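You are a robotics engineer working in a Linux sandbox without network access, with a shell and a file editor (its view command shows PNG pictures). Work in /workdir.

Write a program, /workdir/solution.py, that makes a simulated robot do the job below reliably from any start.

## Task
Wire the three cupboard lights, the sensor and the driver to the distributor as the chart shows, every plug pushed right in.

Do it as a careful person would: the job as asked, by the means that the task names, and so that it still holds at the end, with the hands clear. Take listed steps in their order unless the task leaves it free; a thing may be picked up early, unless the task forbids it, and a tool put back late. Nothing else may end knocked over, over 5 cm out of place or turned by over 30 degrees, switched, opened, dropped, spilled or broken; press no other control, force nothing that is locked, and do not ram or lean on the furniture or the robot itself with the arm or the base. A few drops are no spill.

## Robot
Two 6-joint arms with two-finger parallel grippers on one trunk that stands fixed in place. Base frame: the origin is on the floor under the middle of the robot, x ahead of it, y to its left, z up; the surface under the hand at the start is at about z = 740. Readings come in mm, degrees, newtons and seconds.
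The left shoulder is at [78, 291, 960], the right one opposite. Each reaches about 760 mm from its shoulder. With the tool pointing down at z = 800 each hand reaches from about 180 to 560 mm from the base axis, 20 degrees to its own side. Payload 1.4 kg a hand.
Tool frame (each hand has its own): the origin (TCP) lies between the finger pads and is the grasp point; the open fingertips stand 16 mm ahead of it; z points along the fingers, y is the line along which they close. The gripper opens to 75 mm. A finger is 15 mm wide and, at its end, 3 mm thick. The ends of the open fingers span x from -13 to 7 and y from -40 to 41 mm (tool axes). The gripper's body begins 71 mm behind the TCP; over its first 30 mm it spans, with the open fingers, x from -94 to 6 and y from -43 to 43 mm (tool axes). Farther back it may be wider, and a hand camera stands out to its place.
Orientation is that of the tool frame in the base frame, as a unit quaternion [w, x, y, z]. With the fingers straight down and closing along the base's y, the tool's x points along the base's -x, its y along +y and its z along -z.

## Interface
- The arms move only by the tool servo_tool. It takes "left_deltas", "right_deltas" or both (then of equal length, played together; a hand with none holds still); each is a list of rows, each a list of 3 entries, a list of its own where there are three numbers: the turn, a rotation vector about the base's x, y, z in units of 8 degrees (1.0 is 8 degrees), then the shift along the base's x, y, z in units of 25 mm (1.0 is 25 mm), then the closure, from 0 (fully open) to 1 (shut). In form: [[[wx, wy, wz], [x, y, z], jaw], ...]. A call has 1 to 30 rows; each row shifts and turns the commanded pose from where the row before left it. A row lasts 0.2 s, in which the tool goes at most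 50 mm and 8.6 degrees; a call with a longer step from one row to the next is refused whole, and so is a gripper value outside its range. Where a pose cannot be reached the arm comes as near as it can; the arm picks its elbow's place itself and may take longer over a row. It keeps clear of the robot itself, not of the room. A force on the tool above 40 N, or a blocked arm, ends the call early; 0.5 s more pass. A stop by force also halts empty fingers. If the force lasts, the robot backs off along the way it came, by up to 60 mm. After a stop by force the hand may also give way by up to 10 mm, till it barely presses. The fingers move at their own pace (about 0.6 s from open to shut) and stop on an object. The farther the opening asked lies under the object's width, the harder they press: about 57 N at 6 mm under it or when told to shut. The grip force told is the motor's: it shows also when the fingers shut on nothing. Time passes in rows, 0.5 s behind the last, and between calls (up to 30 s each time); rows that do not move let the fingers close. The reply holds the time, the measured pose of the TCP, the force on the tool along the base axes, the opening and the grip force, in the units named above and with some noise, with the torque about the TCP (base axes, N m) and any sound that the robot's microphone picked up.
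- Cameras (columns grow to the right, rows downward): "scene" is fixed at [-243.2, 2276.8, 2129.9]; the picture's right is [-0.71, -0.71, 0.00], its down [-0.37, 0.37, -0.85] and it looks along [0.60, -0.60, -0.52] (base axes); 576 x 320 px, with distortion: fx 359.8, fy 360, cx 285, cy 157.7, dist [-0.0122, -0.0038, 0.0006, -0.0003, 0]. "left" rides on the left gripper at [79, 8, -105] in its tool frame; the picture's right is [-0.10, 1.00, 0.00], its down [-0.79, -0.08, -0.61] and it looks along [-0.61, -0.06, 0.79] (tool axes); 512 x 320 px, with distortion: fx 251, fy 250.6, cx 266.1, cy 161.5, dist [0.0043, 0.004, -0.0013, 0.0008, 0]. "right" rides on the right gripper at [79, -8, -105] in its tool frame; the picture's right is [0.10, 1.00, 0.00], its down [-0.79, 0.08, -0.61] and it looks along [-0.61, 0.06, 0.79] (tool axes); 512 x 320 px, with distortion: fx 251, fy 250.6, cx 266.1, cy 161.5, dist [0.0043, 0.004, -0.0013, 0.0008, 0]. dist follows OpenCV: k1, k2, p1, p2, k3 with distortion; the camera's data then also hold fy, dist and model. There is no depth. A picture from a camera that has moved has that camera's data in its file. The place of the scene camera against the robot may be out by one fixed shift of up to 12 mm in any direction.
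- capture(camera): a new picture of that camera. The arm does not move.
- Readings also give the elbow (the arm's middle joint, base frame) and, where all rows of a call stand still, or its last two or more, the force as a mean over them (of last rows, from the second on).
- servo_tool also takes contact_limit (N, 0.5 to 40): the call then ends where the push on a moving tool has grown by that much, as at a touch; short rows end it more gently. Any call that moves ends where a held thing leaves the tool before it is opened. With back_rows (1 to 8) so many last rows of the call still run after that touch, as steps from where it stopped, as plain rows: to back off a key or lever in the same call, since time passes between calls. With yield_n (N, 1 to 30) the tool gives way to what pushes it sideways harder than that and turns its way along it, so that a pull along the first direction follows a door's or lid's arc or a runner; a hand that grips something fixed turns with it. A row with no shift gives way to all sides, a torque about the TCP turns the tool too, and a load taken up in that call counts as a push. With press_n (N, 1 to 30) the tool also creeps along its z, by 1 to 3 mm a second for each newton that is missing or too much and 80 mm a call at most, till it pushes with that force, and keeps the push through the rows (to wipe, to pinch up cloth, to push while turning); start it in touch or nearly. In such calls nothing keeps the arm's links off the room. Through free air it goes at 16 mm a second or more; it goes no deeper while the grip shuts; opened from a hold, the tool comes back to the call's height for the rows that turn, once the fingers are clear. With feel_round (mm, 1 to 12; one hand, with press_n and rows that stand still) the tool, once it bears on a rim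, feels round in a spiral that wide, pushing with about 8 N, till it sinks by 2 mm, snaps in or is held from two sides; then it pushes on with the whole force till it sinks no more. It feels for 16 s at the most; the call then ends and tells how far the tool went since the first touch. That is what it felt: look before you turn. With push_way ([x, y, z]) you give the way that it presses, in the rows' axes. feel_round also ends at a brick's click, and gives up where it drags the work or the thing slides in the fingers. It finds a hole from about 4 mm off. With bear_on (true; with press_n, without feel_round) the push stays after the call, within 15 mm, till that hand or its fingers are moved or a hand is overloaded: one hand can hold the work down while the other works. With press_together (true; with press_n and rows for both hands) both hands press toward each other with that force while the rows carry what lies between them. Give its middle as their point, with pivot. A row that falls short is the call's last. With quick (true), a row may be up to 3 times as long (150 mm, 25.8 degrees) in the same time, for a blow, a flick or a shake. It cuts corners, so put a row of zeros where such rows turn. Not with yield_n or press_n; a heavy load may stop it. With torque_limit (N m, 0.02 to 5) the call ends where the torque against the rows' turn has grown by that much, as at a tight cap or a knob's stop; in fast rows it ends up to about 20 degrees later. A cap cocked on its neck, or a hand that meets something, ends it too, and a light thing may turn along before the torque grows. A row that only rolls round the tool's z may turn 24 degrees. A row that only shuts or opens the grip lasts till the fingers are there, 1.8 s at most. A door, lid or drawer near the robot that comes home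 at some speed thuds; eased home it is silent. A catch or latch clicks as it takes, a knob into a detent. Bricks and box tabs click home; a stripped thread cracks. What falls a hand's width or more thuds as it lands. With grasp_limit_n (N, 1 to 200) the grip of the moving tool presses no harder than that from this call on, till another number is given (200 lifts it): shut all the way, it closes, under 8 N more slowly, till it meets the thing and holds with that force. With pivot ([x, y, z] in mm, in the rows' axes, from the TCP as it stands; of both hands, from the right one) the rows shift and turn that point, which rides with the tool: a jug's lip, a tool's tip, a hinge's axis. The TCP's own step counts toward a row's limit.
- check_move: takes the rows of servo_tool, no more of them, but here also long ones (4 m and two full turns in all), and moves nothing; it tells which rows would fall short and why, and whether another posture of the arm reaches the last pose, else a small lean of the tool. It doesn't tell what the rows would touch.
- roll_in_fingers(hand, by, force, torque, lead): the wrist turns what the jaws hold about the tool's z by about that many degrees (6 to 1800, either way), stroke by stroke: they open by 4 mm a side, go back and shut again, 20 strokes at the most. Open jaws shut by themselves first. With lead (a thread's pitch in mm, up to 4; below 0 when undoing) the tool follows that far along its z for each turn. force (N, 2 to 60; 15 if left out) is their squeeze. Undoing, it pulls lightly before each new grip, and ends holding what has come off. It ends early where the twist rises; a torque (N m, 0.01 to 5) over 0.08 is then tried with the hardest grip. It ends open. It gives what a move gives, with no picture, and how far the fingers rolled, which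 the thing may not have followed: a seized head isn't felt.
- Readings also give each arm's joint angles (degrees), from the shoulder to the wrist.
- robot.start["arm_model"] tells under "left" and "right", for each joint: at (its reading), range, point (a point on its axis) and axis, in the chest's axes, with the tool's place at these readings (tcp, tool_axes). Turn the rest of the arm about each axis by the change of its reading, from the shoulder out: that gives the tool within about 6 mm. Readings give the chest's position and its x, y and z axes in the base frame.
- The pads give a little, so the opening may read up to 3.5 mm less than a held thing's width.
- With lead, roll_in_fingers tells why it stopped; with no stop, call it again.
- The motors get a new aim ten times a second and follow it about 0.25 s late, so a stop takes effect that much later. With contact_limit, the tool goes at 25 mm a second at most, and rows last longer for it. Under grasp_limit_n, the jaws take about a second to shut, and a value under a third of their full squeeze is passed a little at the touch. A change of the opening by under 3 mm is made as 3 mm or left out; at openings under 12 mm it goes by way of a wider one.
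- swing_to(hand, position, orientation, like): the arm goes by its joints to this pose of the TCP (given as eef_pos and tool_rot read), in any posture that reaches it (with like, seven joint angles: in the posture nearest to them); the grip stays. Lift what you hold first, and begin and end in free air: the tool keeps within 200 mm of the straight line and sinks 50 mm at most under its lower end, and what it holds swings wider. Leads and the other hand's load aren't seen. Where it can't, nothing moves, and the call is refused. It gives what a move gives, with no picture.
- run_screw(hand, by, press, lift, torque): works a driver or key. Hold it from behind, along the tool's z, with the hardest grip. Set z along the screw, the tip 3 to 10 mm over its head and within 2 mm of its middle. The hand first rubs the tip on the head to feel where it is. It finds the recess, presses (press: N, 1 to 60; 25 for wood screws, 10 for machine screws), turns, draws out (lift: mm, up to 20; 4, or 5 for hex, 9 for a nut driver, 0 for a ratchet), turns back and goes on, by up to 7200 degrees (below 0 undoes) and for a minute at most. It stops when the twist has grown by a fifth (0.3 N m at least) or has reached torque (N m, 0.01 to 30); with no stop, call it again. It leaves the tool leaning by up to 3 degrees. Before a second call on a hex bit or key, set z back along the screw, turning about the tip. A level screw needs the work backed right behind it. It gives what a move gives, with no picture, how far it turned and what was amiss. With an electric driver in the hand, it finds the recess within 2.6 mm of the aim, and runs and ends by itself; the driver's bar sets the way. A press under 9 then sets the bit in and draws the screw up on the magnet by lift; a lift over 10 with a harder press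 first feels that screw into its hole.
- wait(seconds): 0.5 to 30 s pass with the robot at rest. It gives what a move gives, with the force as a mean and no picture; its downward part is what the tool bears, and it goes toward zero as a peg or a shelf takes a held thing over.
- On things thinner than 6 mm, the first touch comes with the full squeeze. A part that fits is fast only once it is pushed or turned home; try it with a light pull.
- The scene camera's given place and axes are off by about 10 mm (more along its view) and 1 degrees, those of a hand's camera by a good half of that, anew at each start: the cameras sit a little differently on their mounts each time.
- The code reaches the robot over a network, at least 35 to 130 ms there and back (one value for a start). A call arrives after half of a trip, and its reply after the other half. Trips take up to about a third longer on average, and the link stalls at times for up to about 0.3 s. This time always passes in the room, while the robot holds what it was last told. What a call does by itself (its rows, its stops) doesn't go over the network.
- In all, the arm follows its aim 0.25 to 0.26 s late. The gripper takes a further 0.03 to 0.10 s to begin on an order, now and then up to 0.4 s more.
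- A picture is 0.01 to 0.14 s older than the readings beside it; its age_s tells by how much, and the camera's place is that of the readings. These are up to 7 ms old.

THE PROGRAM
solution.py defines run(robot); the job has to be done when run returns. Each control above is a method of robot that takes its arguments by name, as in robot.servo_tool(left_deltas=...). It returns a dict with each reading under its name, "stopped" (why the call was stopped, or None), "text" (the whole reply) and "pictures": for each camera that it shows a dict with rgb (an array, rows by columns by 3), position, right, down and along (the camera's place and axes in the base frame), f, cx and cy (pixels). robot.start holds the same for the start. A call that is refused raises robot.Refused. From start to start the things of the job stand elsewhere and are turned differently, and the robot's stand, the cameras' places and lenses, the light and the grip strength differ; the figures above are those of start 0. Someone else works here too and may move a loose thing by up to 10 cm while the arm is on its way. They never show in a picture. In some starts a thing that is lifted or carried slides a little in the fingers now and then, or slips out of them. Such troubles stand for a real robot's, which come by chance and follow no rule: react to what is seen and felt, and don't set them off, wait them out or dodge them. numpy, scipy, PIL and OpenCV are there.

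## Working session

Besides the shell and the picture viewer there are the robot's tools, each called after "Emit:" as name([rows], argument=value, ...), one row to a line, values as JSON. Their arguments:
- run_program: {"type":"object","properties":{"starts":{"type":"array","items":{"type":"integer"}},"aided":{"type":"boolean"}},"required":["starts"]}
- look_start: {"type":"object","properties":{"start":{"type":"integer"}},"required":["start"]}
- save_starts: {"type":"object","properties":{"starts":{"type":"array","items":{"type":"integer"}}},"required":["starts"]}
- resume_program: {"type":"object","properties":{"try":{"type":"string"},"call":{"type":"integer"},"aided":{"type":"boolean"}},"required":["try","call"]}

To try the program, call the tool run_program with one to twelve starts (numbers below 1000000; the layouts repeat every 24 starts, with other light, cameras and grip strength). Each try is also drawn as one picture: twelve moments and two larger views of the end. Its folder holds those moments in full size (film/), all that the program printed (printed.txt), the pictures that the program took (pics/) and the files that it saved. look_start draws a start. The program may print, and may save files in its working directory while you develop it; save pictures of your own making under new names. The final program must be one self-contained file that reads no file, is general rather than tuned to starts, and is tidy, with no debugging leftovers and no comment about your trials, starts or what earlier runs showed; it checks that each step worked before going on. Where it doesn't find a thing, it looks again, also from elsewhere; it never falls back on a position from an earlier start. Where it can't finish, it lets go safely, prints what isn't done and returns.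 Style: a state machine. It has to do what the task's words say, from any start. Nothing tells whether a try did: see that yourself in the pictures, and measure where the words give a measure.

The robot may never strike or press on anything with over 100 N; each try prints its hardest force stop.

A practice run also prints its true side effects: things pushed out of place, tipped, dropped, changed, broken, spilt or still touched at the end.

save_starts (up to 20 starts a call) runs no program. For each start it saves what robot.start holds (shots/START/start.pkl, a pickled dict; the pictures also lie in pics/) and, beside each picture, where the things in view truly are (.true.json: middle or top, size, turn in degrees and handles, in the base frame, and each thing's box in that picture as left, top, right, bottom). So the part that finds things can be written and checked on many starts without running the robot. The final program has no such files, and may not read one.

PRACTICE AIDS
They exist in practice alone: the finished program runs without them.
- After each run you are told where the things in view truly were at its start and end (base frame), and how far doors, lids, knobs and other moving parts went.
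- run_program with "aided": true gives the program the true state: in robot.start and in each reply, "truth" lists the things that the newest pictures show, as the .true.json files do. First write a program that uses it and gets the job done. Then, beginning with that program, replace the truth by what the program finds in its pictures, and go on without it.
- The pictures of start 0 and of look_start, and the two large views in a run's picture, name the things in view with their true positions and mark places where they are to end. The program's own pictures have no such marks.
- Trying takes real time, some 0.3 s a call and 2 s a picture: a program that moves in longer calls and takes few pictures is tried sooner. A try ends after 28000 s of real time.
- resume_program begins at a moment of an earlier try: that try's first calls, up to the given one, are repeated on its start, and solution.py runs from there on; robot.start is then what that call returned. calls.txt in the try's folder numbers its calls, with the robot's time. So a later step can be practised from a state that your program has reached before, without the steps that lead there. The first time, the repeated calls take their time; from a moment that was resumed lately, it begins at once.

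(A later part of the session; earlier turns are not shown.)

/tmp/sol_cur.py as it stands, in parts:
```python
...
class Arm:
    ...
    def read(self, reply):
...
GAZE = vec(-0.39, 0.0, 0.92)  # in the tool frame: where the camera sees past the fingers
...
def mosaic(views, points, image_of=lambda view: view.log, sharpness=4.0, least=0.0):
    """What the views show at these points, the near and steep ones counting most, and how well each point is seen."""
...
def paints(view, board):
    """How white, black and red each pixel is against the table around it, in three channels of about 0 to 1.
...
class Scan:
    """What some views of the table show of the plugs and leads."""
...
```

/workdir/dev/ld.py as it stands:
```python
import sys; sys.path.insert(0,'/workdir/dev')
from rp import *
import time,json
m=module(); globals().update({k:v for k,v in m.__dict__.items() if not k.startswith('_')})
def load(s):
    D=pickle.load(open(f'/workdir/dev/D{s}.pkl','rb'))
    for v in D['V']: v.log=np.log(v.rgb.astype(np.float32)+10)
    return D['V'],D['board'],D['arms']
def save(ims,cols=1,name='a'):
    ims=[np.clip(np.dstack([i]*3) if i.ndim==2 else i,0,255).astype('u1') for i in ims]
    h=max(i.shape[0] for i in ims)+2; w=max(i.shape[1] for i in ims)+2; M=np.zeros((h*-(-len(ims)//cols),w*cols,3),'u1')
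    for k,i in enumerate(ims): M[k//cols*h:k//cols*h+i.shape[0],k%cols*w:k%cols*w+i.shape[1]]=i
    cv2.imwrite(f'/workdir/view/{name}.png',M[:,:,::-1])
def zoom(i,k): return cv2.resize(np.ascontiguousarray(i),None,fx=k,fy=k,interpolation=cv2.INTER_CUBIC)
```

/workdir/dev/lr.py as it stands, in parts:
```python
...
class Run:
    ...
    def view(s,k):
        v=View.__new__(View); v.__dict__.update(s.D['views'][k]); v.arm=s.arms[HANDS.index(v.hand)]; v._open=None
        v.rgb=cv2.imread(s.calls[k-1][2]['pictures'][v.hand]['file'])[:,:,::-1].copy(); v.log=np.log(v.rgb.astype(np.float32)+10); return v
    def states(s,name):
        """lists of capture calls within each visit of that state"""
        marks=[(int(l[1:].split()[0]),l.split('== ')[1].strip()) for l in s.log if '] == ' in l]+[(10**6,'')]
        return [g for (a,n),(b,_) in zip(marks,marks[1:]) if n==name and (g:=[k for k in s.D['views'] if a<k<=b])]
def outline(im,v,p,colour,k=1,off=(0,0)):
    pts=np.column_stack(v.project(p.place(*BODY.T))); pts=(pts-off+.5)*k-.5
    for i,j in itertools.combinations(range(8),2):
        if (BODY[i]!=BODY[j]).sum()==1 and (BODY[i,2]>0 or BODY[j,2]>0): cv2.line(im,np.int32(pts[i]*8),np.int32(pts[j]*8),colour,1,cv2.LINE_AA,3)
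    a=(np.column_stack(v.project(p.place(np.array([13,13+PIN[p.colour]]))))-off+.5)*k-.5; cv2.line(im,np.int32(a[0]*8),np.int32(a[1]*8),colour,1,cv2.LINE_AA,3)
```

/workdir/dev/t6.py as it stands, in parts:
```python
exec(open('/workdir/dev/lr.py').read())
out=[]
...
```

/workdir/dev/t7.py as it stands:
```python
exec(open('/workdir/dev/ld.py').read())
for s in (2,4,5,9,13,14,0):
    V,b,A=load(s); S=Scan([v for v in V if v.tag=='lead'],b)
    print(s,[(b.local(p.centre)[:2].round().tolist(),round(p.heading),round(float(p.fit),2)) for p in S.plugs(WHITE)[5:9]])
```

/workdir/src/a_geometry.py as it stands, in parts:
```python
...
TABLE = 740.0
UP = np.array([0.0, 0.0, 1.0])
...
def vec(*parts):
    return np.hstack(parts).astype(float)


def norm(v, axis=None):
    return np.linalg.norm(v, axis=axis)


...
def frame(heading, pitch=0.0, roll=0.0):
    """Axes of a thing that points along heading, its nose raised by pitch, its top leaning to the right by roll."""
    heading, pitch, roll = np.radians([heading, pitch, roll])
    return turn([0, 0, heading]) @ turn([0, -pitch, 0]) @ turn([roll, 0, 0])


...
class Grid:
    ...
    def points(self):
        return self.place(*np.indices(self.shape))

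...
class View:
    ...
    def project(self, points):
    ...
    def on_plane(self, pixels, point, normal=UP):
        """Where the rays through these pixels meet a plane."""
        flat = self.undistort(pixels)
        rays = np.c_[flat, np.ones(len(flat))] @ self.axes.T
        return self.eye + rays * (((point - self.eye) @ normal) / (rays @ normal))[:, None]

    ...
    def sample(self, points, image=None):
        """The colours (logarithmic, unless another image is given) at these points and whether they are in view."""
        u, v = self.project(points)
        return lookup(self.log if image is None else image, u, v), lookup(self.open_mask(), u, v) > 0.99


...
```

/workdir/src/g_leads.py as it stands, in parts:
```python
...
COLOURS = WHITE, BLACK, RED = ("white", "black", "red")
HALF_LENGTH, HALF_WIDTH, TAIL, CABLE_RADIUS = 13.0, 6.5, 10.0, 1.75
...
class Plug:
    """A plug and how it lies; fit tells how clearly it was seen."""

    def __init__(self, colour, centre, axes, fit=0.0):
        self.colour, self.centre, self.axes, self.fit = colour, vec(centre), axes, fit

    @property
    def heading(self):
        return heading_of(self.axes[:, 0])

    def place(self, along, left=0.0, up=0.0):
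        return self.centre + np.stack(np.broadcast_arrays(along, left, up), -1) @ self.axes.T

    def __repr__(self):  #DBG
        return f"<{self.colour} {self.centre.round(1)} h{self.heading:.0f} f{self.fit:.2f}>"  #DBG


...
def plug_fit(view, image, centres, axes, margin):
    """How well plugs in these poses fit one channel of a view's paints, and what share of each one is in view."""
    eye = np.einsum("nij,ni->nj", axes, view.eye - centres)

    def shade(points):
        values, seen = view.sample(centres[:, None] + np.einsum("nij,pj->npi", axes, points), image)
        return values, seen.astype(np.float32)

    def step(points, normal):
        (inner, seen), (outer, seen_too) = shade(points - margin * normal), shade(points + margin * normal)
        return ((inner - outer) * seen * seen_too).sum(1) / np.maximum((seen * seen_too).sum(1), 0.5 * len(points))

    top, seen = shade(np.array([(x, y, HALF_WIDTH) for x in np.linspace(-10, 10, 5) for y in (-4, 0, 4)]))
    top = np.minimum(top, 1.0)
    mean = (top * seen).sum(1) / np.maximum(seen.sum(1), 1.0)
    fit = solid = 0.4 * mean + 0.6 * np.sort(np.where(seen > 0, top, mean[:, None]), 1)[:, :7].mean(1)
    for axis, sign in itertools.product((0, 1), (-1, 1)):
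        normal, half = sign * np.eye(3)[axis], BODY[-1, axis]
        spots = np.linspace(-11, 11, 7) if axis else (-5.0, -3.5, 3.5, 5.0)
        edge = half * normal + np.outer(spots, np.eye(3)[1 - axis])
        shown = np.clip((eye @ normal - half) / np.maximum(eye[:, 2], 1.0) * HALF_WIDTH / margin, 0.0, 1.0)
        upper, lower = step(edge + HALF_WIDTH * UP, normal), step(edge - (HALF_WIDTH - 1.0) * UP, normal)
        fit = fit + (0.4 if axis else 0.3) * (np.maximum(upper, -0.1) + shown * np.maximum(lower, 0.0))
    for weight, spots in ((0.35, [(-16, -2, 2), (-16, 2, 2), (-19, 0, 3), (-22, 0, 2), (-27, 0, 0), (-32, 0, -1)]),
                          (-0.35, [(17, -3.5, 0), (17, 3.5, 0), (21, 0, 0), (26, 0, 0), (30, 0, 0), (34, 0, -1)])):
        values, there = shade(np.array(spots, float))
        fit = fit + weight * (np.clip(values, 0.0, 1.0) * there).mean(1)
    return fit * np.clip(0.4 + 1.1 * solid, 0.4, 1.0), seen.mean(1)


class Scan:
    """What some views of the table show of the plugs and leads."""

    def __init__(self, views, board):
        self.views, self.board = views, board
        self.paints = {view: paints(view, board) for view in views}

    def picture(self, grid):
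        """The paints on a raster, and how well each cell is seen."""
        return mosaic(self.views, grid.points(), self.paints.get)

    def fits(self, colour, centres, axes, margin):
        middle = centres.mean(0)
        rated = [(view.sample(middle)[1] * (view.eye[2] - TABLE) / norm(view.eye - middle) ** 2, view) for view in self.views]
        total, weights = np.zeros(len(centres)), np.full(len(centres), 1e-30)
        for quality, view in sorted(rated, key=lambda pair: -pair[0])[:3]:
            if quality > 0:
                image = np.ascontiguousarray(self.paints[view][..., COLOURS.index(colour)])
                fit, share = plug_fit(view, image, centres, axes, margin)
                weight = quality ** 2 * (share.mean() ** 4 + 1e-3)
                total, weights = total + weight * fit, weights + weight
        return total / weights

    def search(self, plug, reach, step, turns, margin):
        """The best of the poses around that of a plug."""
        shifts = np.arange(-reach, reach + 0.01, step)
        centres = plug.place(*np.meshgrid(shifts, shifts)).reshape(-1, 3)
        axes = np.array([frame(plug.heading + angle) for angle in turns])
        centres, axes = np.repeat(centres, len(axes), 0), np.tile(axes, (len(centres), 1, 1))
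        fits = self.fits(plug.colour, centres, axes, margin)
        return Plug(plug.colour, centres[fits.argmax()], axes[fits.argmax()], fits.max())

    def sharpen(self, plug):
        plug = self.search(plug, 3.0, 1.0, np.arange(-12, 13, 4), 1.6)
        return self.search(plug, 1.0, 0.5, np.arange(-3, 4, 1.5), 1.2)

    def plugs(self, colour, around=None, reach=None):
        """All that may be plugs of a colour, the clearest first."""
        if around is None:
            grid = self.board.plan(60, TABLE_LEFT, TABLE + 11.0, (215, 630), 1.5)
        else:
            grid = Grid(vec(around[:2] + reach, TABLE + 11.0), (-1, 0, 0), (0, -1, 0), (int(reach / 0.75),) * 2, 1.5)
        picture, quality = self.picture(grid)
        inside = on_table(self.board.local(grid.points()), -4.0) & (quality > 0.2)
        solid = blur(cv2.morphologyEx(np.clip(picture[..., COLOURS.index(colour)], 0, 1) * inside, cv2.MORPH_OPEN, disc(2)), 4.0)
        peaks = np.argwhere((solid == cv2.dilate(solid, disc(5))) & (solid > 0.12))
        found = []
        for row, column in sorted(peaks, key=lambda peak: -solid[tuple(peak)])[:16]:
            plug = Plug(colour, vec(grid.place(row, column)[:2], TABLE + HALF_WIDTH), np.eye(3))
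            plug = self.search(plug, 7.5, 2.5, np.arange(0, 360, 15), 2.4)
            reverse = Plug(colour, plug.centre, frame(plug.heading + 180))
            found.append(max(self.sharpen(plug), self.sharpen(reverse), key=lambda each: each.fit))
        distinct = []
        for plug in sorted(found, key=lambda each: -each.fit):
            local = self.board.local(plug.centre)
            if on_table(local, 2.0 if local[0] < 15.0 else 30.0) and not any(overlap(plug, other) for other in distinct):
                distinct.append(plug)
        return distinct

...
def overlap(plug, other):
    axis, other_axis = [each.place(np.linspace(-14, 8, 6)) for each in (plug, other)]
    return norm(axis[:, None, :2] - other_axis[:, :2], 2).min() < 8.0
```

View /workdir/view/a.png

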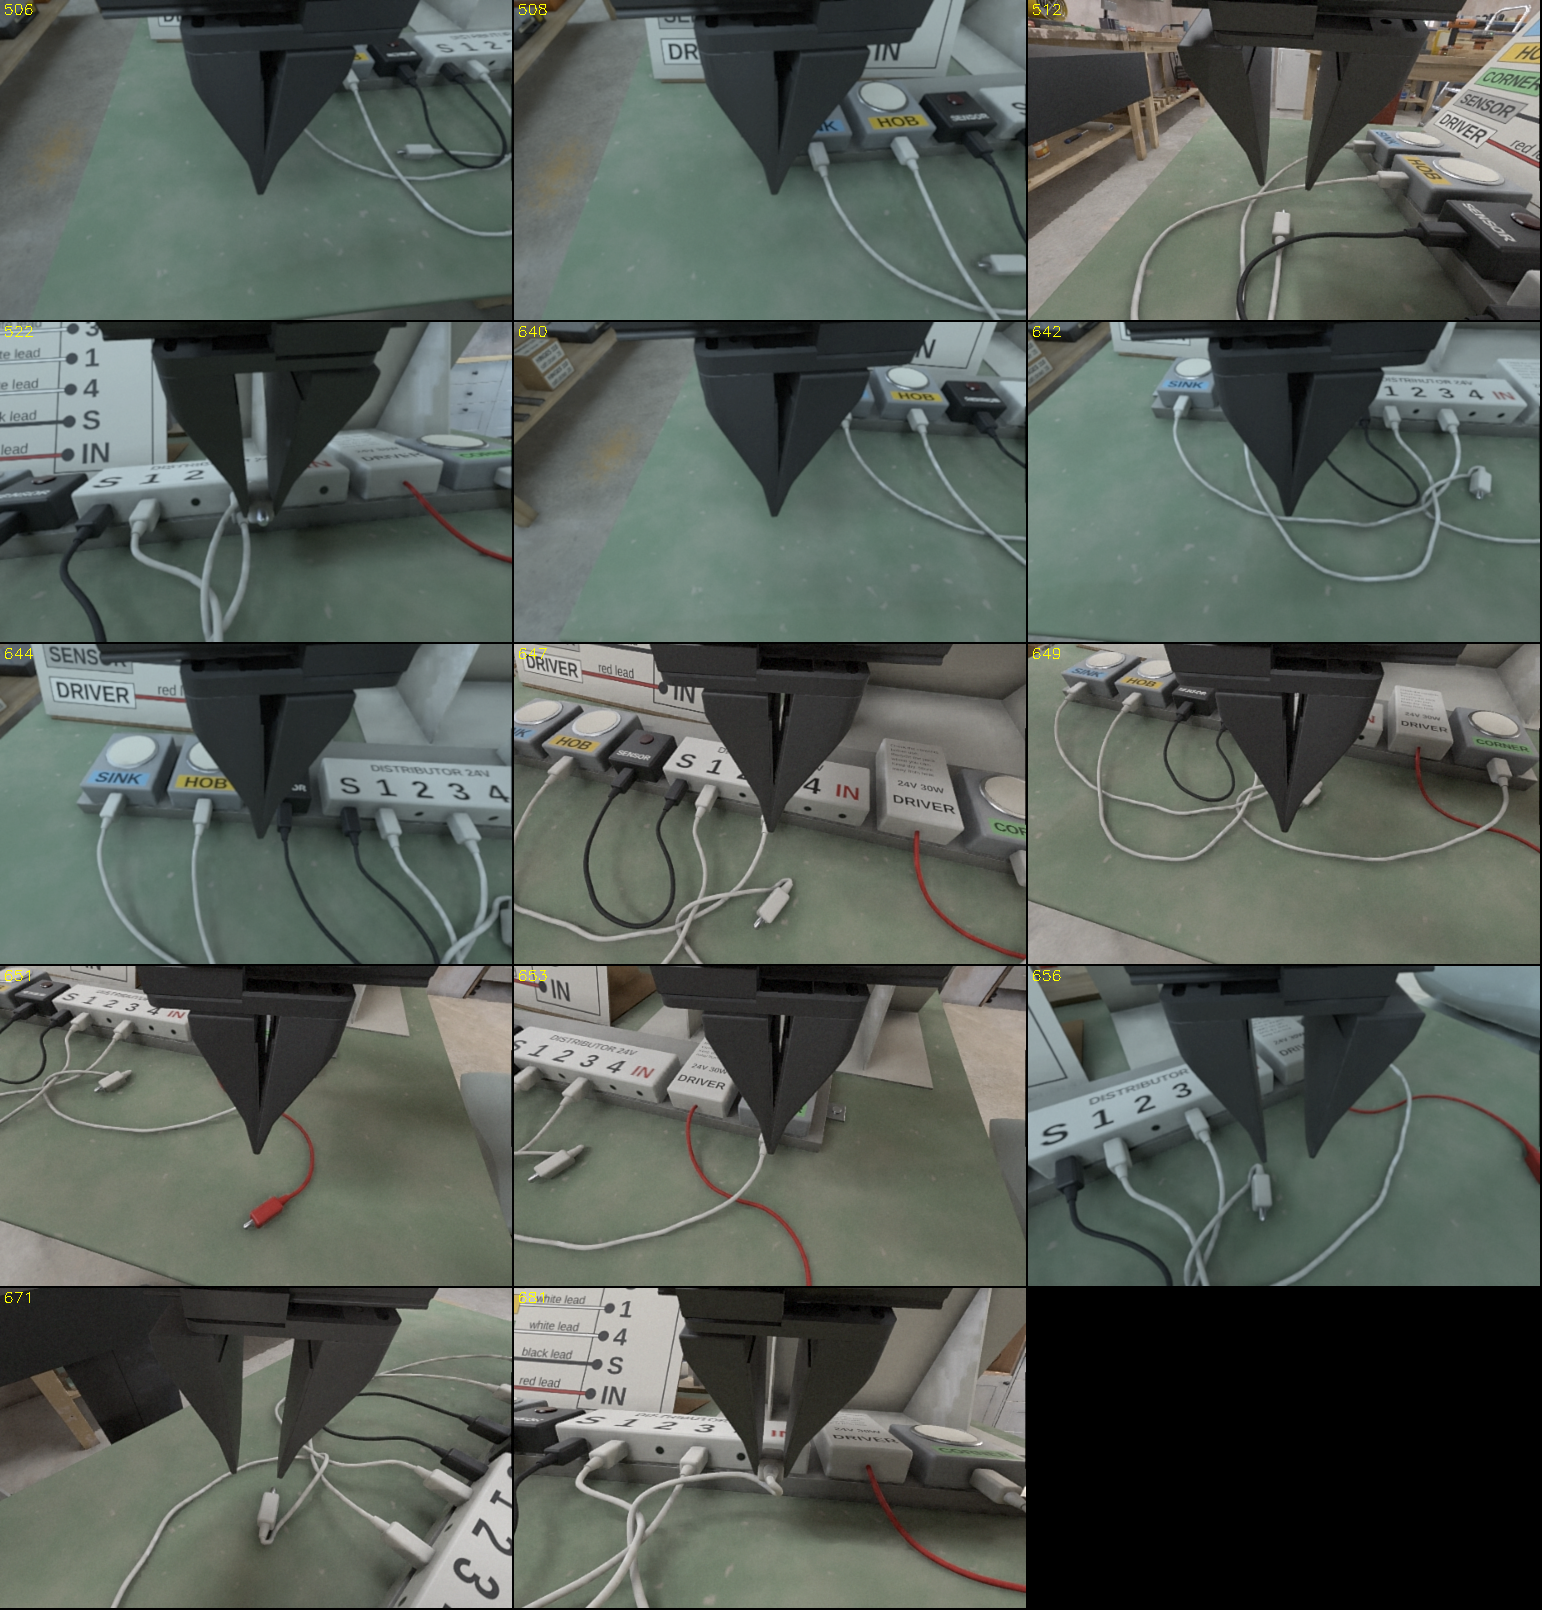

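```bash
cd /workdir && cat > dev/pu.py <<'EOF'
"""pu.py runs... : one line a probe"""
import sys,re,numpy as np
def arr(t): return [np.array(list(map(float,x.split()))) for x in re.findall(r'\[([-\d. e]+)\]',t)]
for r in sys.argv[1:]:
    plan=''; n=0
    for l in open(f'/workdir/runs/{r}/log.txt'):
        if not l.startswith('['): continue
        k,t=l[1:].split()[0],l.split('] ',1)[1]
        if t.startswith('plan '): plan=' '.join(t.split()[:2])+' '+' '.join(t.split(' to ')[1].split()[:2])+' roll'+t.split('roll')[1].split()[0]; n=0
        if t.startswith('shut'): shut=arr(t)[0]
        if t.startswith('   settle'): se=t.split()[1]+t.split(None,2)[2].strip()
        if t.startswith('probe'):
            n+=1
            if n==1: print(r[-2:],plan,'shut',shut.round(1))
            line=f'  {k} {t.split(")")[0][6:]}) s{se.split("[")[0]}'
        if t.startswith('  fed'): line+=' fed '+' '.join(f'{x:.1f}' for x in arr(t)[0])+' |'
        if t.startswith('  push'): a=arr(t); line+=f' {float(t.split()[1]):.0f}:{a[0][0]:.1f},{a[0][1]:.0f},{a[0][2]:.0f}'+('SNAP' if 'snap' in t else '')
        if 'stopped:' in t and n: line+=' !'+('blk' if 'blocked' in t else '40N')
        if t.startswith('  eased') and n<=int(__import__('os').environ.get('N',3)): print(line,'| '+' '.join(f'{x:.1f}' for x in arr(t)[0]))
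EOF
N=2 python3 dev/pu.py 016_start26 016_start33 | cut -c1-230 | head -62
```

```text
26 plan black 139.0 right roll0 shut [-0.7 -1.1  3.6]
  212 (0.0, 0.0) s4 fed 12.4 0.3 0.5 | 3:8.8,0,-0 5:8.2,0,-1 7:7.4,0,-0 9:5.9,-0,-0 11:2.8,-1,-0SNAP | 2.2 0.3 -0.1
26 plan black 80.0 left roll0 shut [-0.3 -1.  -0.2]
  265 (0.0, 0.0) s10 fed 18.3 -0.6 0.0 | 3:15.0,-1,-2 5:15.1,-2,-2 | 13.5 -0.1 -0.5
  280 (0.0, 2.0) s10 fed 13.8 -0.6 -1.8 | 3:14.0,-1,-5 | 12.2 1.0 -5.1
26 plan black 80.0 left roll0 shut [ 2.2 -2.   0.6]
  411 (0.0, 0.0) s7 fed 11.8 -1.0 -1.6 | 3:10.9,-1,-2 5:10.7,-1,-2 7:8.2,-1,-2 9:7.7,-2,-2 11:7.1,-2,-2 13:6.7,-1,-2 18:6.0,-2,-2 22:5.7,-1,-2 | 4.6 -0.9 -2.1
  429 (0.0, 2.0) s6 fed 5.9 -0.7 -4.2 | 3:6.2,-1,-5 | 6.4 -0.7 -5.0
26 plan white 297.0 left roll0 shut [-0.3 -2.   0.5]
  508 (0.0, 0.0) s0 fed 8.7 -0.6 0.9 | 3:7.1,0,0 5:7.1,-1,1 7:6.7,-1,1 9:6.2,-1,1 11:5.8,-1,1 13:3.4,-1,1SNAP | 1.9 0.2 0.7
26 plan white -16.0 left roll0 shut [-1.2  0.6  0.8]
  554 (0.0, 0.0) s2 fed 10.2 -1.1 -0.2 | 3:9.4,-1,-1 5:9.0,-1,-1 7:8.6,-1,-1 9:8.2,-1,-1 11:7.4,-2,-1 13:6.8,-2,-1 | 6.2 -1.4 -0.4
  573 (0.0, 2.0) s10 fed 6.9 -0.7 -1.9 | 3:7.2,-1,-3 5:7.2,-1,-3 7:7.3,-2,-3 9:7.2,-2,-3 11:7.0,-1,-3 !blk 13:10.2,1,-3 | 7.0 -0.4 -3.0
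26 plan white 213.0 left roll0 shut [-1.3  0.4  0.4]
  662 (0.0, 0.0) s6 fed 8.1 -0.5 -0.7 | 3:6.5,-1,-1 5:6.3,-1,-1 7:5.7,-1,-1 9:5.2,-1,-1 11:4.7,-1,-1 13:1.0,-1,-1SNAP | -0.2 -0.8 -0.9
26 plan white 48.0 left roll0 shut [-0.2 -0.1  0.2]
  713 (0.0, 0.0) s7 fed 8.0 0.7 -1.1 | 3:7.9,-1,-2 5:7.4,-1,-2 7:7.1,-1,-2 9:6.4,-1,-2 11:3.6,-2,-2 13:1.7,-1,-2SNAP | 0.5 -0.7 -1.1
26 plan white -223.0 right roll0 shut [0.8 1.  1.6]
  757 (0.0, 0.0) s2 fed 10.6 0.0 -1.4 | 3:9.0,1,-2 5:8.3,1,-2 7:8.2,1,-2 9:7.8,1,-2 11:7.0,-1,-1 13:6.7,-0,-1 | 6.0 -0.6 -1.3
  773 (0.0, 2.0) s7 fed 10.3 -0.3 -2.1 | 3:8.9,0,-3 5:8.6,-0,-3 7:8.2,-1,-2 9:7.6,-1,-2 11:6.6,-0,-2 13:6.0,-0,-2 !blk 18:7.1,-0,-3SNAP | 2.4 -0.1 -3.1
26 plan white -48.0 right roll0 shut [ 1.3 -2.2  2.3]
  821 (0.0, 0.0) s4 fed 11.3 0.1 -0.6 | 3:9.9,-0,-1 5:9.5,0,-1 7:9.1,1,-1 9:9.0,0,-1 11:8.8,1,-0 13:8.2,0,-0 | 6.6 0.0 -0.6
  840 (0.0, 2.0) s10 fed 10.7 2.5 9.7 | 3:10.7,2,9 | 9.8 1.0 9.7
26 plan white -48.0 right roll0 shut [ 0.1 -0.5  0.7]
  953 (0.0, 0.0) s2 fed 8.9 0.5 -2.3 | 3:7.4,0,-3 5:7.4,1,-3 7:7.1,1,-3 9:6.5,1,-3 11:5.8,0,-2 13:5.4,0,-2 18:1.2,0,-2SNAP | 0.1 0.4 -2.1
26 plan red -80.0 right roll0 shut [0.4 0.3 0.3]
  1008 (0.0, 0.0) s1 fed 11.8 -0.1 -0.5 | 3:11.7,-1,-1 5:12.1,0,-1 | 11.3 -1.1 -0.7
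  1023 (0.0, 2.0) s10 fed 9.9 0.2 -1.4 | 3:9.1,-0,-2 5:9.0,1,-2 7:9.3,0,-2 9:9.1,1,-1 11:8.7,0,-1 13:8.2,0,-1 | 7.0 -0.2 -1.5
26 plan red -80.0 right roll0 shut [ 0.2 -0.9 -0.1]
  1158 (0.0, 0.0) s2 fed 10.8 0.7 -1.3 | 3:9.1,-0,-2 5:9.1,1,-2 7:8.6,1,-1 9:8.0,1,-1 11:7.5,1,-1 13:6.4,0,-1 18:3.1,1,-1SNAP | 1.8 0.2 -1.7
33 plan black 139.0 left roll0 shut [-0.2  0.   0.5]
  172 (0.0, 0.0) s1 fed 12.6 0.6 -0.4 | 3:8.3,2,-1 5:8.6,1,-1 7:8.2,2,-0 9:8.0,2,-0 11:7.4,3,0 13:4.2,3,1SNAP | 3.2 0.7 -1.2
33 plan black 80.0 left roll0 shut [0.6 1.  0.3]
  219 (0.0, 0.0) s4 fed 13.4 0.4 -0.2 | 3:10.4,1,-1 5:10.4,1,-1 7:9.4,2,-0 9:9.0,2,-0 11:8.1,3,0 13:6.8,3,0 18:4.3,3,0SNAP | 3.7 0.6 -0.8
33 plan white 297.0 left roll0 shut [ 1.   2.3 -0.5]
  270 (0.0, 0.0) s9 fed 10.1 0.4 -2.2 | 3:7.8,1,-2 5:7.8,1,-2 7:7.3,1,-2 9:7.0,2,-1 11:3.2,2,-1SNAP | 2.3 0.8 -2.2
33 plan white -16.0 left roll0 shut [-1.1 -1.4 -0.7]
  318 (0.0, 0.0) s4 fed 9.8 0.1 -2.0 | 3:9.6,0,-2 5:9.0,1,-3 7:8.3,2,-2 9:8.1,2,-2 11:7.6,3,-2 13:7.0,3,-1 | 6.4 0.1 -1.1
  337 (0.0, 2.0) s10 fed 10.3 1.5 2.5 | 3:9.8,1,-4 | 8.5 1.3 -4.3
33 plan white 213.0 left roll0 shut [-1.9  1.4 -0.4]
  412 (0.0, 0.0) s1 fed 9.8 0.6 0.0 | 3:7.6,2,0 5:7.8,1,-0 7:6.0,1,0 9:3.6,2,1SNAP | 3.0 0.3 -0.1
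33 plan white 48.0 left roll0 shut [-1.1 -0.2  0.7]
  459 (0.0, 0.0) s8 fed 8.1 0.1 -1.5 | 3:6.3,0,-2 5:6.3,1,-2 7:5.8,1,-1 9:4.8,2,-1 11:4.8,3,-1 13:3.8,3,-1 18:-0.1,3,-1SNAP | -0.6 0.5 -2.4
33 plan white -223.0 left roll-24 shut [ 1.2 -2.1  1.3]
  520 (0.0, 0.0) s10 fed 10.2 -3.5 -3.0 | 3:8.5,-0,-7 | 7.0 0.5 -7.2
  534 (0.0, 2.0) s10 fed 0.0 2.0 7.9 | 3:0.2,3,7 | -0.4 3.8 8.1
33 plan white -223.0 right roll0 shut [-0.5 -1.8 -0.4]
  641 (0.0, 0.0) s5 fed 11.0 0.1 -0.2 | 3:10.1,0,-0 5:9.7,-1,-0 | 9.1 0.2 -0.6
  656 (0.0, 2.0) s10 fed 9.6 -0.2 -1.0 | 3:7.8,-1,-2 5:8.2,-0,-1 7:7.7,-0,-1 9:7.6,-1,-1 11:7.2,-0,-1 13:4.2,-0,-1SNAP | 3.0 -0.5 -1.3
33 plan white -48.0 right roll0 shut [-0.4 -0.6  0.2]
  837 (0.0, 0.0) s9 fed 8.9 -1.0 0.0 | 3:8.1,-1,-0 5:8.0,-1,0 7:7.6,-1,1 9:5.8,-1,2 11:4.3,-1,4 13:4.5,-1,4 | 3.8 0.3 3.2
  856 (0.0, 2.0) s10 fed 5.5 3.2 0.2 | 3:5.0,4,0 5:4.6,3,1 7:4.6,3,1 9:4.7,4,1 11:4.7,3,2 13:4.7,3,2 18:4.6,3,2 22:4.7,3,2 | 3.5 3.9 1.7
33 plan white -48.0 left roll0 shut [ 0.5  0.2 -0.4]
  982 (0.0, 0.0) s5 fed 8.1 0.1 1.5 | 3:6.7,1,1 5:6.6,1,1 7:6.6,2,1 9:6.5,3,1 11:6.0,3,1 13:5.9,4,1 | 5.9 0.6 0.7
  1001 (0.0, 2.0) s10 fed 8.2 -1.6 -1.9 | 3:7.7,-0,-2 5:6.9,1,-1 7:6.7,2,-1 9:6.5,3,-1 11:6.2,3,-1 13:6.3,4,-1 | 5.7 0.5 -1.2
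```

```bash
cd /workdir && cat > dev/ih.py <<'EOF'
exec(open('/workdir/dev/lr.py').read())
out=[]
for n in sys.argv[1:]:
    R=Run(n)
    for g in R.states('INSERT')[:13]:
        v=R.view(g[0]); u,w=v.project(v.tcp+v.tool@vec(0,0,8)); u=int(u); w=int(w)
        im=zoom(255*(v.rgb[w-50:w+40,u-35:u+35][::-1,::-1]/255)**.7,2.6).clip(0,255).astype('u1')
        cv2.putText(im,f'{n[-2:]} {g[0]}',(2,12),0,.45,(255,255,0)); out.append(im)
save(out,9,'b')
EOF
python3 dev/ih.py 016_start26 016_start33
```

```text
(no output)
```

View /workdir/view/b.png

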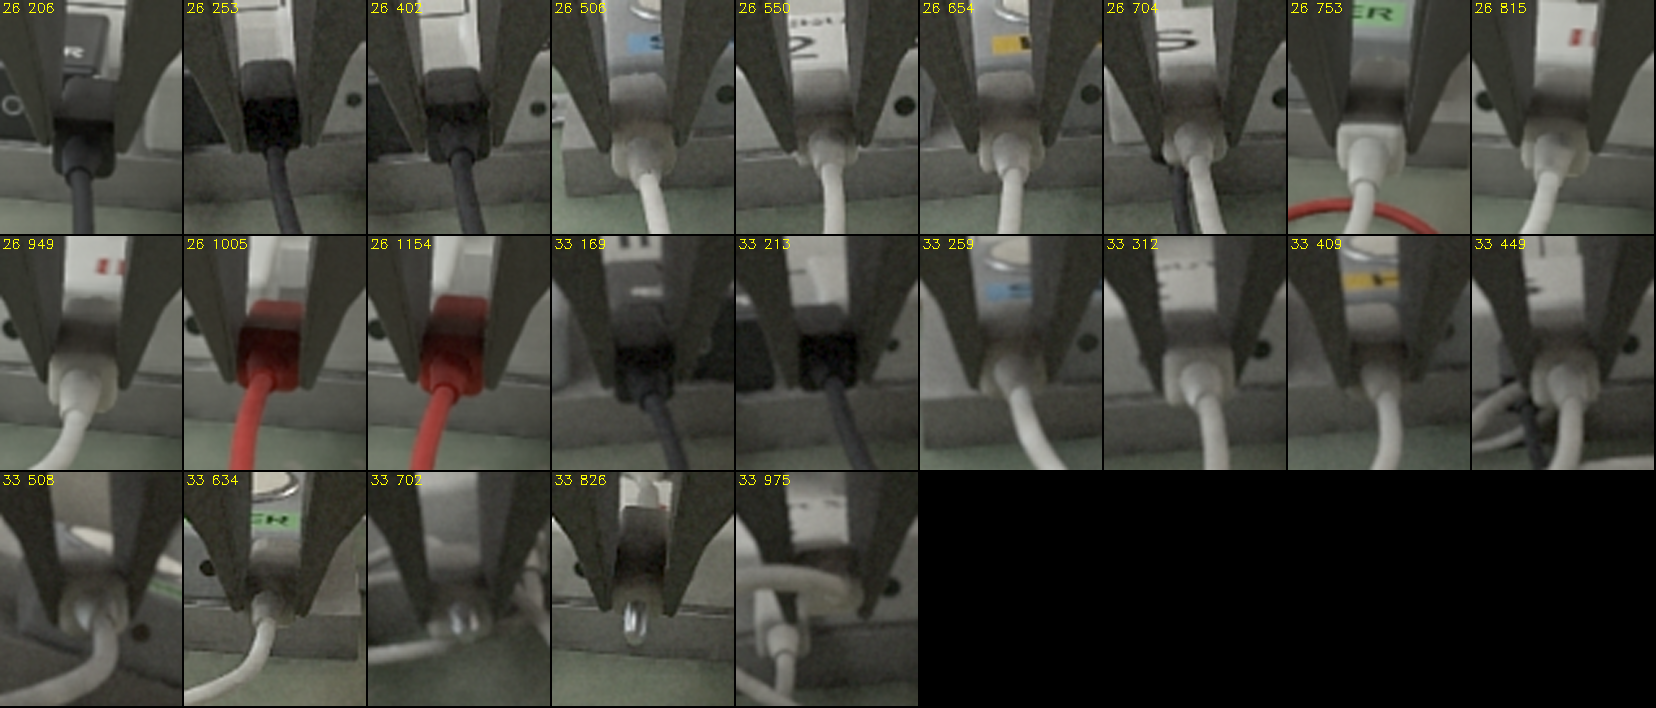

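```bash
cd /workdir && grep -h 'inspect' runs/016_start{24,29,33,26}/log.txt | grep -E ', -?1[0-9][0-9]\.' | cut -c1-150; cat > dev/t8.py <<'EOF'
exec(open('/workdir/dev/lr.py').read())
out=[]
for a in sys.argv[1:]:
    n,ks=a.split(':'); R=Run(n)
    for k in map(int,ks.split(',')):
        v=R.view(k); c=v.on_plane(np.column_stack(v.project((v.eye+205*v.tool@GAZE)[None])),UP*746.5)[0]; S=Scan([v],R.board)
        u,w=v.project(c); u=int(np.clip(u,45,467)); w=int(np.clip(w,50,270))
        for im in (255*(v.rgb/255)**.8, 40+200*S.paints[v][...,[0,0,0]]):
            im=zoom(im[w-50:w+50,u-35:u+35][::-1,::-1],3.6).clip(0,255).astype('u1'); cv2.putText(im,f'{n[-2:]} {k}',(2,12),0,.45,(255,255,0)); out.append(im)
save(out,6,'b')
EOF
```

```text
[512 766s] inspect [(array([-0.09,  0.93,  0.  ]), 176.0, 2.16)]
[618 933s] inspect [(array([ 0.64, -0.78,  0.  ]), 177.0, 2.15)]
[772 1162s] inspect [(array([  0.68, -14.36,   0.  ]), 160.5, 1.68)]
[928 1393s] inspect [(array([ -4.41, -12.46,   0.  ]), 158.8, 1.66)]
[1085 1623s] inspect [(array([ 10.88, -10.24,   0.  ]), 166.3, 1.9)]
[1239 1849s] inspect [(array([  1.31, -11.07,   0.  ]), 164.5, 1.55)]
[1395 2078s] inspect [(array([ -1.67, -11.5 ,   0.  ]), 161.9, 1.48)]
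[687 1060s] inspect [(array([ 1.25, -0.91,  0.  ]), 177.0, 2.1)]
[815 1298s] inspect [(array([ 1.31, -2.15,  0.  ]), -166.5, 1.91)]
```

```bash
cd /workdir && grep -h 'plan white\|inspect\|scan white' runs/016_start33/log.txt | sed -n '14,24p' | cut -c1-170; python3 dev/t8.py 016_start24:512,252,299 016_start29:618 016_start33:687,491,399 016_start26:804,742
```

```text
[296 457s] plan white [-146.6   -79.25] -81 to -16.0 left cost 3.6 z [ 0.37  0.   -0.93] rev False wedge False roll 0 goal None
[299 466s] inspect [(array([ 4.19, -1.37,  0.  ]), 4.5, 2.39)]
[299 466s] plan white [-147.33  -83.6 ] -76 to -16.0 left cost 0.9 z [ 0.5   0.   -0.87] rev False wedge False roll 0 goal None
[396 605s] scan white 4 [([-211.0, -237.0], -100, 2.5), ([-126.0, -54.0], -102, 2.5), ([-110.0, 225.0], 79, 1.8), ([-15.0, 407.0], 78, 1.7)]
[396 605s] plan white [-15.04 407.27] 78 to 213.0 left cost 0.2 z [ 0.5   0.   -0.87] rev False wedge False roll 0 goal None
[399 613s] inspect [(array([-3.63, -2.57,  0.  ]), -2.5, 2.37)]
[399 613s] plan white [-13.39 403.14] 75 to 213.0 left cost 0.2 z [ 0.5   0.   -0.87] rev False wedge False roll 0 goal None
[437 669s] scan white 3 [([-211.0, -237.0], -100, 2.5), ([-137.0, -74.0], -131, 1.9), ([-111.0, 225.0], 84, 1.6)]
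[437 669s] plan white [-136.85  -73.53] -131 to 48.0 left cost 0.2 z [ 0.5   0.   -0.87] rev False wedge False roll 0 goal None
[440 679s] inspect [(array([3.8 , 1.86, 0.  ]), 0.0, 2.3)]
[440 679s] plan white [-138.01  -77.6 ] -131 to 48.0 left cost 0.2 z [ 0.5   0.   -0.87] rev False wedge False roll 0 goal None
```

View /workdir/view/b.png

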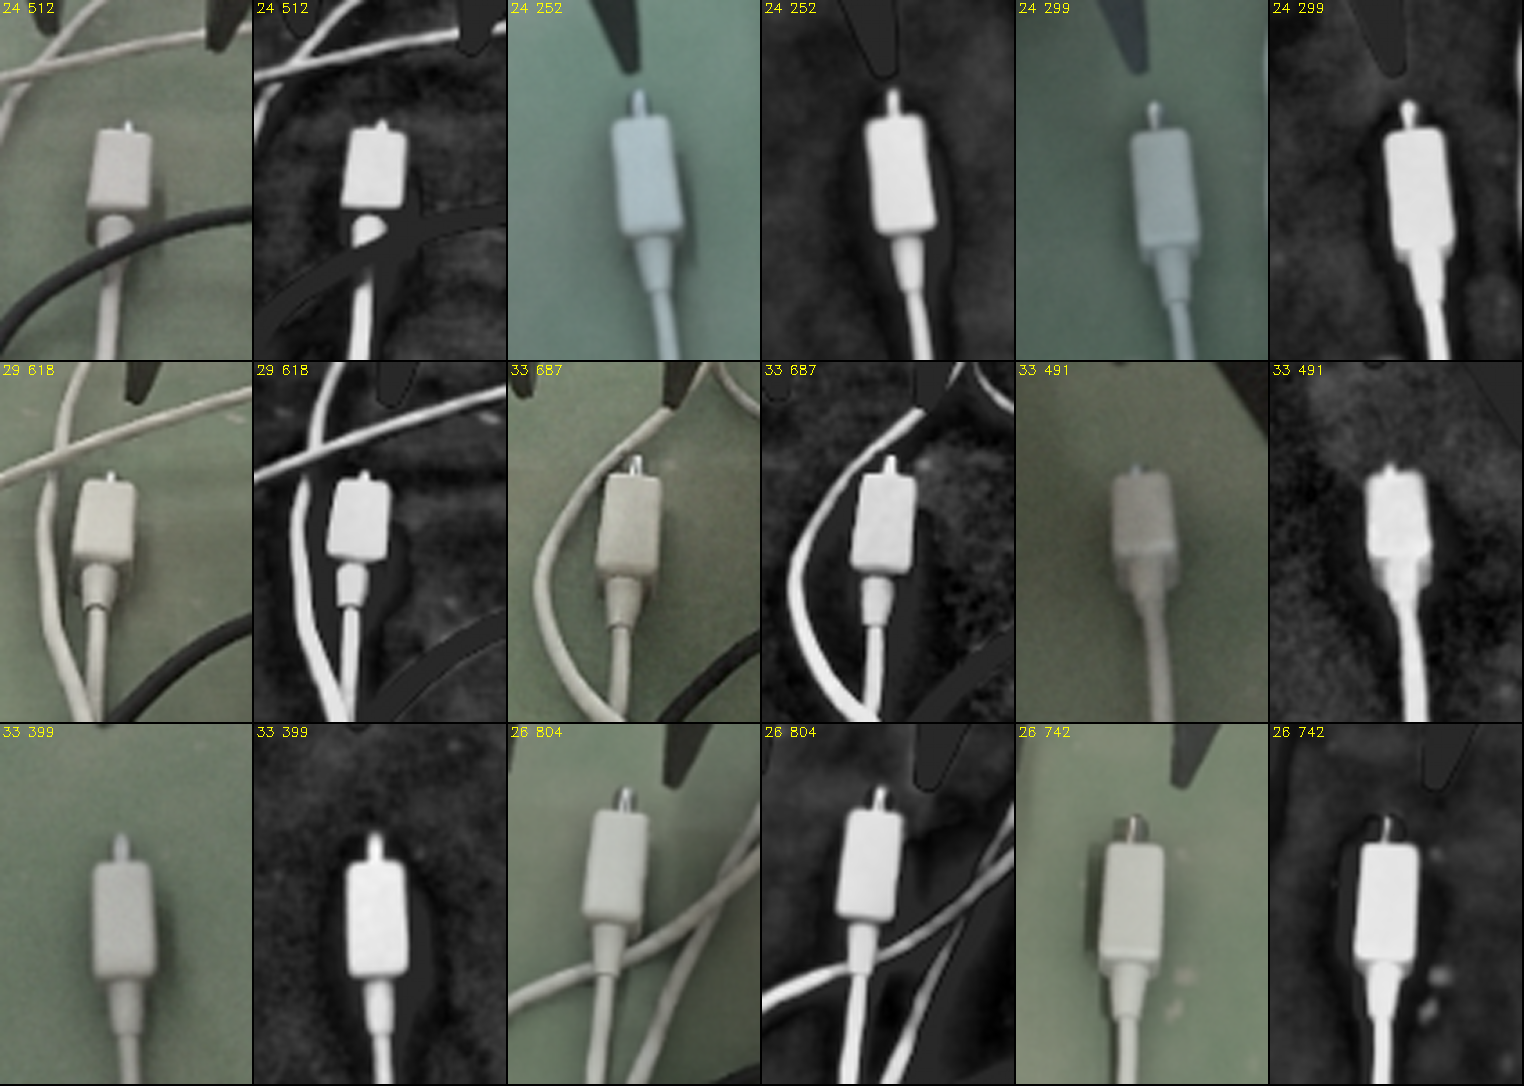

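```bash
cd /workdir && python3 - <<'EOF'
def sub(f,a,b,n=1):
    s=open(f).read(); assert s.count(a)>=1,(f,a); open(f,'w').write(s.replace(a,b) if n==0 else s.replace(a,b,n))
f='src/g_leads.py'
s=open(f).read()
a=s.index('    for weight, spots in ((0.35,'); b=s.index('class Scan:')
s=s[:a]+'''    return fit * np.clip(0.4 + 1.1 * solid, 0.4, 1.0), seen.mean(1)


def tail_fit(view, image, plug):
    """How clearly a view shows a tail with a cable behind this plug: from about -1 (none) to 1."""
    eye = (view.eye - plug.centre) @ plug.axes

    def shade(along, left, up):
        values, seen = view.sample(plug.place(along, left, up), image)
        hidden = along + (eye[0] - along) * (HALF_WIDTH - up) / (eye[2] - up) > -HALF_LENGTH - 1.5
        return (np.clip(values / 0.8, 0.0, 1.0) - 0.5) * (seen & ~(hidden & (eye[0] > along)))

    flanks = shade(np.array([-15.5, -18.0, -20.5]), np.array([[-2.3], [2.3]]), 1.0).mean()
    swing, bend, run = np.meshgrid(np.arange(-24, 25, 6), np.arange(-2.4, 2.5, 0.4), np.arange(2, 40, 4), indexing="ij")
    arcs = -HALF_LENGTH - TAIL - 4.0 * np.exp(1j * np.radians(swing + bend * run)).cumsum(2)
    cable = np.average(shade(arcs.real, arcs.imag, np.maximum(-0.2 * run, -4.5)), 2, 50.0 - run).max()
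    return 0.8 * flanks + 1.2 * cable


'''+s[b:]
a=s.index('    def fits(self'); b=s.index('    def search(self')
s=s[:a]+'''    def witnesses(self, colour, point):
        """The views that see a point best, each with its weight and its paint of a colour."""
        rated = [(view.sample(point)[1] * (view.eye[2] - TABLE) / norm(view.eye - point) ** 2, view) for view in self.views]
        return [(quality ** 2, view, np.ascontiguousarray(self.paints[view][..., COLOURS.index(colour)]))
                for quality, view in sorted(rated, key=lambda pair: -pair[0])[:3] if quality > 0]

    def fits(self, colour, centres, axes, margin):
        total, weights = np.zeros(len(centres)), 1e-30
        for weight, view, image in self.witnesses(colour, centres.mean(0)):
            fit, share = plug_fit(view, image, centres, axes, margin)
            weight *= share.mean() ** 4 + 1e-3
            total, weights = total + weight * fit, weights + weight
        return total / weights

    def orient(self, plug):
        """The plug, turned round if the cable is seen at its other end."""
        witnesses = self.witnesses(plug.colour, plug.centre)
        plug.surety = sum(weight * (tail_fit(view, image, plug) - tail_fit(view, image, plug.reversed()))
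                          for weight, view, image in witnesses) / (1e-30 + sum(each[0] for each in witnesses))
        return plug if plug.surety > 0 else plug.reversed()

'''+s[b:]
s=s.replace('''            plug = self.search(plug, 7.5, 2.5, np.arange(0, 360, 15), 2.4)
            reverse = Plug(colour, plug.centre, frame(plug.heading + 180))
            found.append(max(self.sharpen(plug), self.sharpen(reverse), key=lambda each: each.fit))
''','''            found.append(self.sharpen(self.search(plug, 7.5, 2.5, np.arange(0, 180, 15), 2.4)))
''').replace("distinct.append(plug)","distinct.append(self.orient(plug))")
s=s.replace('''    """A plug and how it lies; fit tells how clearly it was seen."""

    def __init__(self, colour, centre, axes, fit=0.0):
        self.colour, self.centre, self.axes, self.fit = colour, vec(centre), axes, fit
''','''    """A plug and how it lies; fit tells how clearly it was seen, and surety how clearly which end has the pin."""

    def __init__(self, colour, centre, axes, fit=0.0, surety=0.0):
        self.colour, self.centre, self.axes, self.fit, self.surety = colour, vec(centre), axes, fit, surety

    def reversed(self):
        return Plug(self.colour, self.centre, self.axes * [-1, -1, 1], self.fit, -self.surety)
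''').replace('f{self.fit:.2f}>','f{self.fit:.2f} s{self.surety:.2f}>').replace("np.linspace(-14, 8, 6)","np.linspace(-11, 11, 6)")
open(f,'w').write(s)
EOF
cat > dev/t9.py <<'EOF'
"""t9.py runs: close looks, weakest direction first"""
exec(open('/workdir/dev/lr.py').read())
out=[]
for n in sys.argv[1:]:
    R=Run(n); b=R.board
    for g in R.states('INSPECT'):
        v=R.view(g[0]); c=v.on_plane(np.column_stack(v.project((v.eye+205*v.tool@GAZE)[None])),UP*746.5)[0]; S=Scan([v],b)
        P=sorted([p for col in COLOURS for p in S.plugs(col,c,45) if norm(p.centre-c)<25],key=lambda p:-p.fit)
        if not P: continue
        p=P[0]; u,w=v.project(c); u=int(np.clip(u,45,467)); w=int(np.clip(w,45,275)); im=zoom(255*(v.rgb[w-45:w+45,u-45:u+45]/255)**.7,2.0).clip(0,255).astype('u1')
        outline(im,v,p,(0,255,0),2.0,(u-45,w-45))
        cv2.putText(im,f'{n[-2:]}/{g[0]} f{p.fit:.1f} s{p.surety:.2f}',(2,12),0,.45,(255,255,0)); out.append((p.surety,p.fit,im))
out.sort(key=lambda x:x[0]); print(np.round([o[0] for o in out],1)); print(np.round([o[1] for o in out],1)); save([o[2] for o in out[:27]],9,'b')
EOF
python3 dev/t9.py 016_start{24,29,33,26}; sed -i 's/\[(b.local(p.centre).*\])$/[(b.local(p.centre)[:2].round().tolist(),round(p.heading),round(float(p.fit),2),round(float(p.surety),2)) for c,a,n in ((WHITE,0,7),(BLACK,0,3),(RED,0,2)) for p in S.plugs(c)[a:n] if p.surety<1.0 or p.fit<1.4])/' dev/t7.py; python3 dev/t7.py
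```

```text
[0.  0.1 0.1 0.2 0.3 0.3 0.3 0.3 0.3 0.3 0.4 0.4 0.4 0.5 0.5 0.6 0.6 0.7 0.8 0.8 0.8 0.8 0.8 0.8 0.8 0.9 0.9 0.9 0.9 1.  1.  1.  1.  1.1 1.1 1.1 1.1 1.2 1.2 1.2 1.2 1.2 1.2 1.2 1.2 1.2 1.3 1.3 1.3 1.3 1.3 1.3 1.3 1.4
 1.4 1.4 1.4 1.4 1.4 1.4 1.4 1.4 1.5 1.5 1.5 1.5 1.5 1.5 1.5 1.5 1.8]
[2.  1.4 1.4 2.2 1.8 1.6 1.8 1.8 1.6 1.8 1.8 1.8 1.8 1.6 1.5 2.  1.3 1.9 1.9 1.8 1.3 1.5 1.5 1.5 2.  2.  1.5 1.8 2.  2.  2.  1.5 2.2 1.6 1.8 1.8 1.5 2.  1.5 1.7 2.  1.8 1.6 1.7 2.1 2.2 2.1 2.  1.6 1.5 2.1 1.9 1.5 2.1
 2.1 2.2 2.1 2.2 1.8 2.2 1.7 2.2 2.2 2.1 2.1 1.5 2.1 2.  2.1 2.  2. ]
2 [([-140.0, 337.0], 94, 1.8, 0.82), ([-108.0, -21.0], -103, 0.57, 0.13), ([-15.0, -47.0], 109, 0.73, 0.21), ([-52.0, -163.0], -136, 0.19, 0.9)]
4 [([-25.0, -184.0], -86, 1.6, 0.96), ([-42.0, -71.0], -93, 0.55, 0.93), ([-79.0, -129.0], -111, 1.36, 1.11), ([-62.0, -172.0], -117, 0.19, 0.37)]
5 [([-90.0, 157.0], 76, 0.34, 0.08), ([-41.0, 257.0], 88, 1.33, 1.09), ([-57.0, -173.0], -118, 0.17, 0.16)]
9 [([-13.0, 403.0], 76, 1.92, 1.0), ([-188.0, 386.0], 94, 1.83, 0.83), ([-163.0, 1.0], 86, 0.46, 0.07), ([-35.0, 264.0], 92, 1.24, 0.94)]
13 [([-16.0, 248.0], 88, 1.12, 1.22), ([-197.0, 273.0], 89, 0.21, 0.05), ([-30.0, -49.0], -86, 1.36, 1.18), ([-39.0, 253.0], 89, 1.31, 1.0), ([-47.0, -164.0], -144, 0.21, 0.63)]
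14 [([-143.0, 336.0], 100, 1.71, 0.95), ([-91.0, 1.0], -94, 0.33, 0.29), ([-90.0, 198.0], 116, 1.4, 1.03), ([-17.0, -92.0], 116, 0.91, 0.4)]
0 [([-123.0, 233.0], 92, 1.78, 0.92), ([-119.0, 177.0], -90, 0.45, 0.19), ([-16.0, 290.0], 86, 1.13, 0.62), ([-15.0, -14.0], -82, 0.99, 0.32), ([-11.0, 97.0], -108, 0.24, 0.04)]
```

View /workdir/view/b.png

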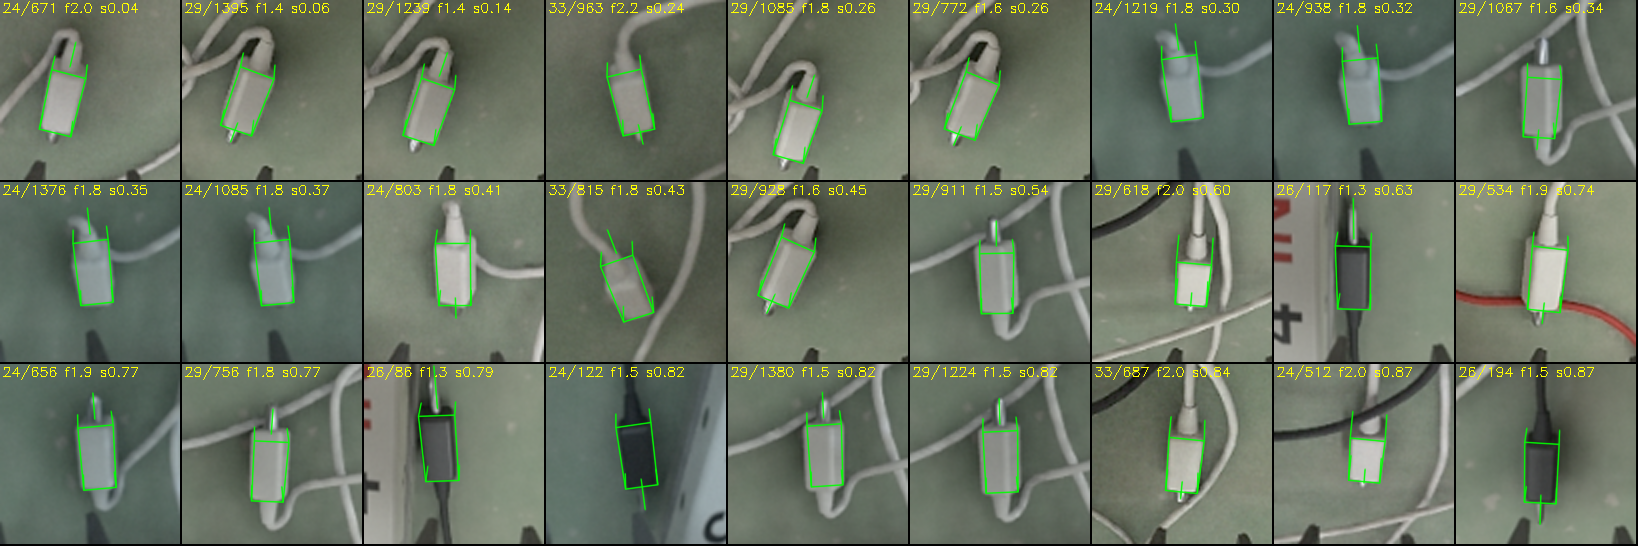

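```bash
cd /workdir && grep -n 'chart' runs/016_start26/log.txt | head -4 && G=0.8 python3 dev/pic.py 016_start26 2 2 56-63 && python3 - <<'EOF'
exec(open('/workdir/dev/lr.py').read())
R=Run('016_start26'); V=[R.view(k) for g in R.states('SURVEY') for k in g]+[R.view(k) for g in R.states('SCAN')[:3] for k in g]
g=R.board.plan(115,-105,784,(480,320),0.25); c,q=mosaic(V,g.points(),lambda v:v.rgb.astype(np.float32),12.0); 
v=R.view(R.states('CHART')[0][0]); save([c*1.3,zoom(v.rgb[::-1,::-1],1.8)],2,'b')
EOF
```

```text
16:[65 95s] chart {297.0: '3', 213.0: '1', -223.0: '4'}
23:[67 97s] chart {297.0: '3', 213.0: '1', -223.0: '4'}
```

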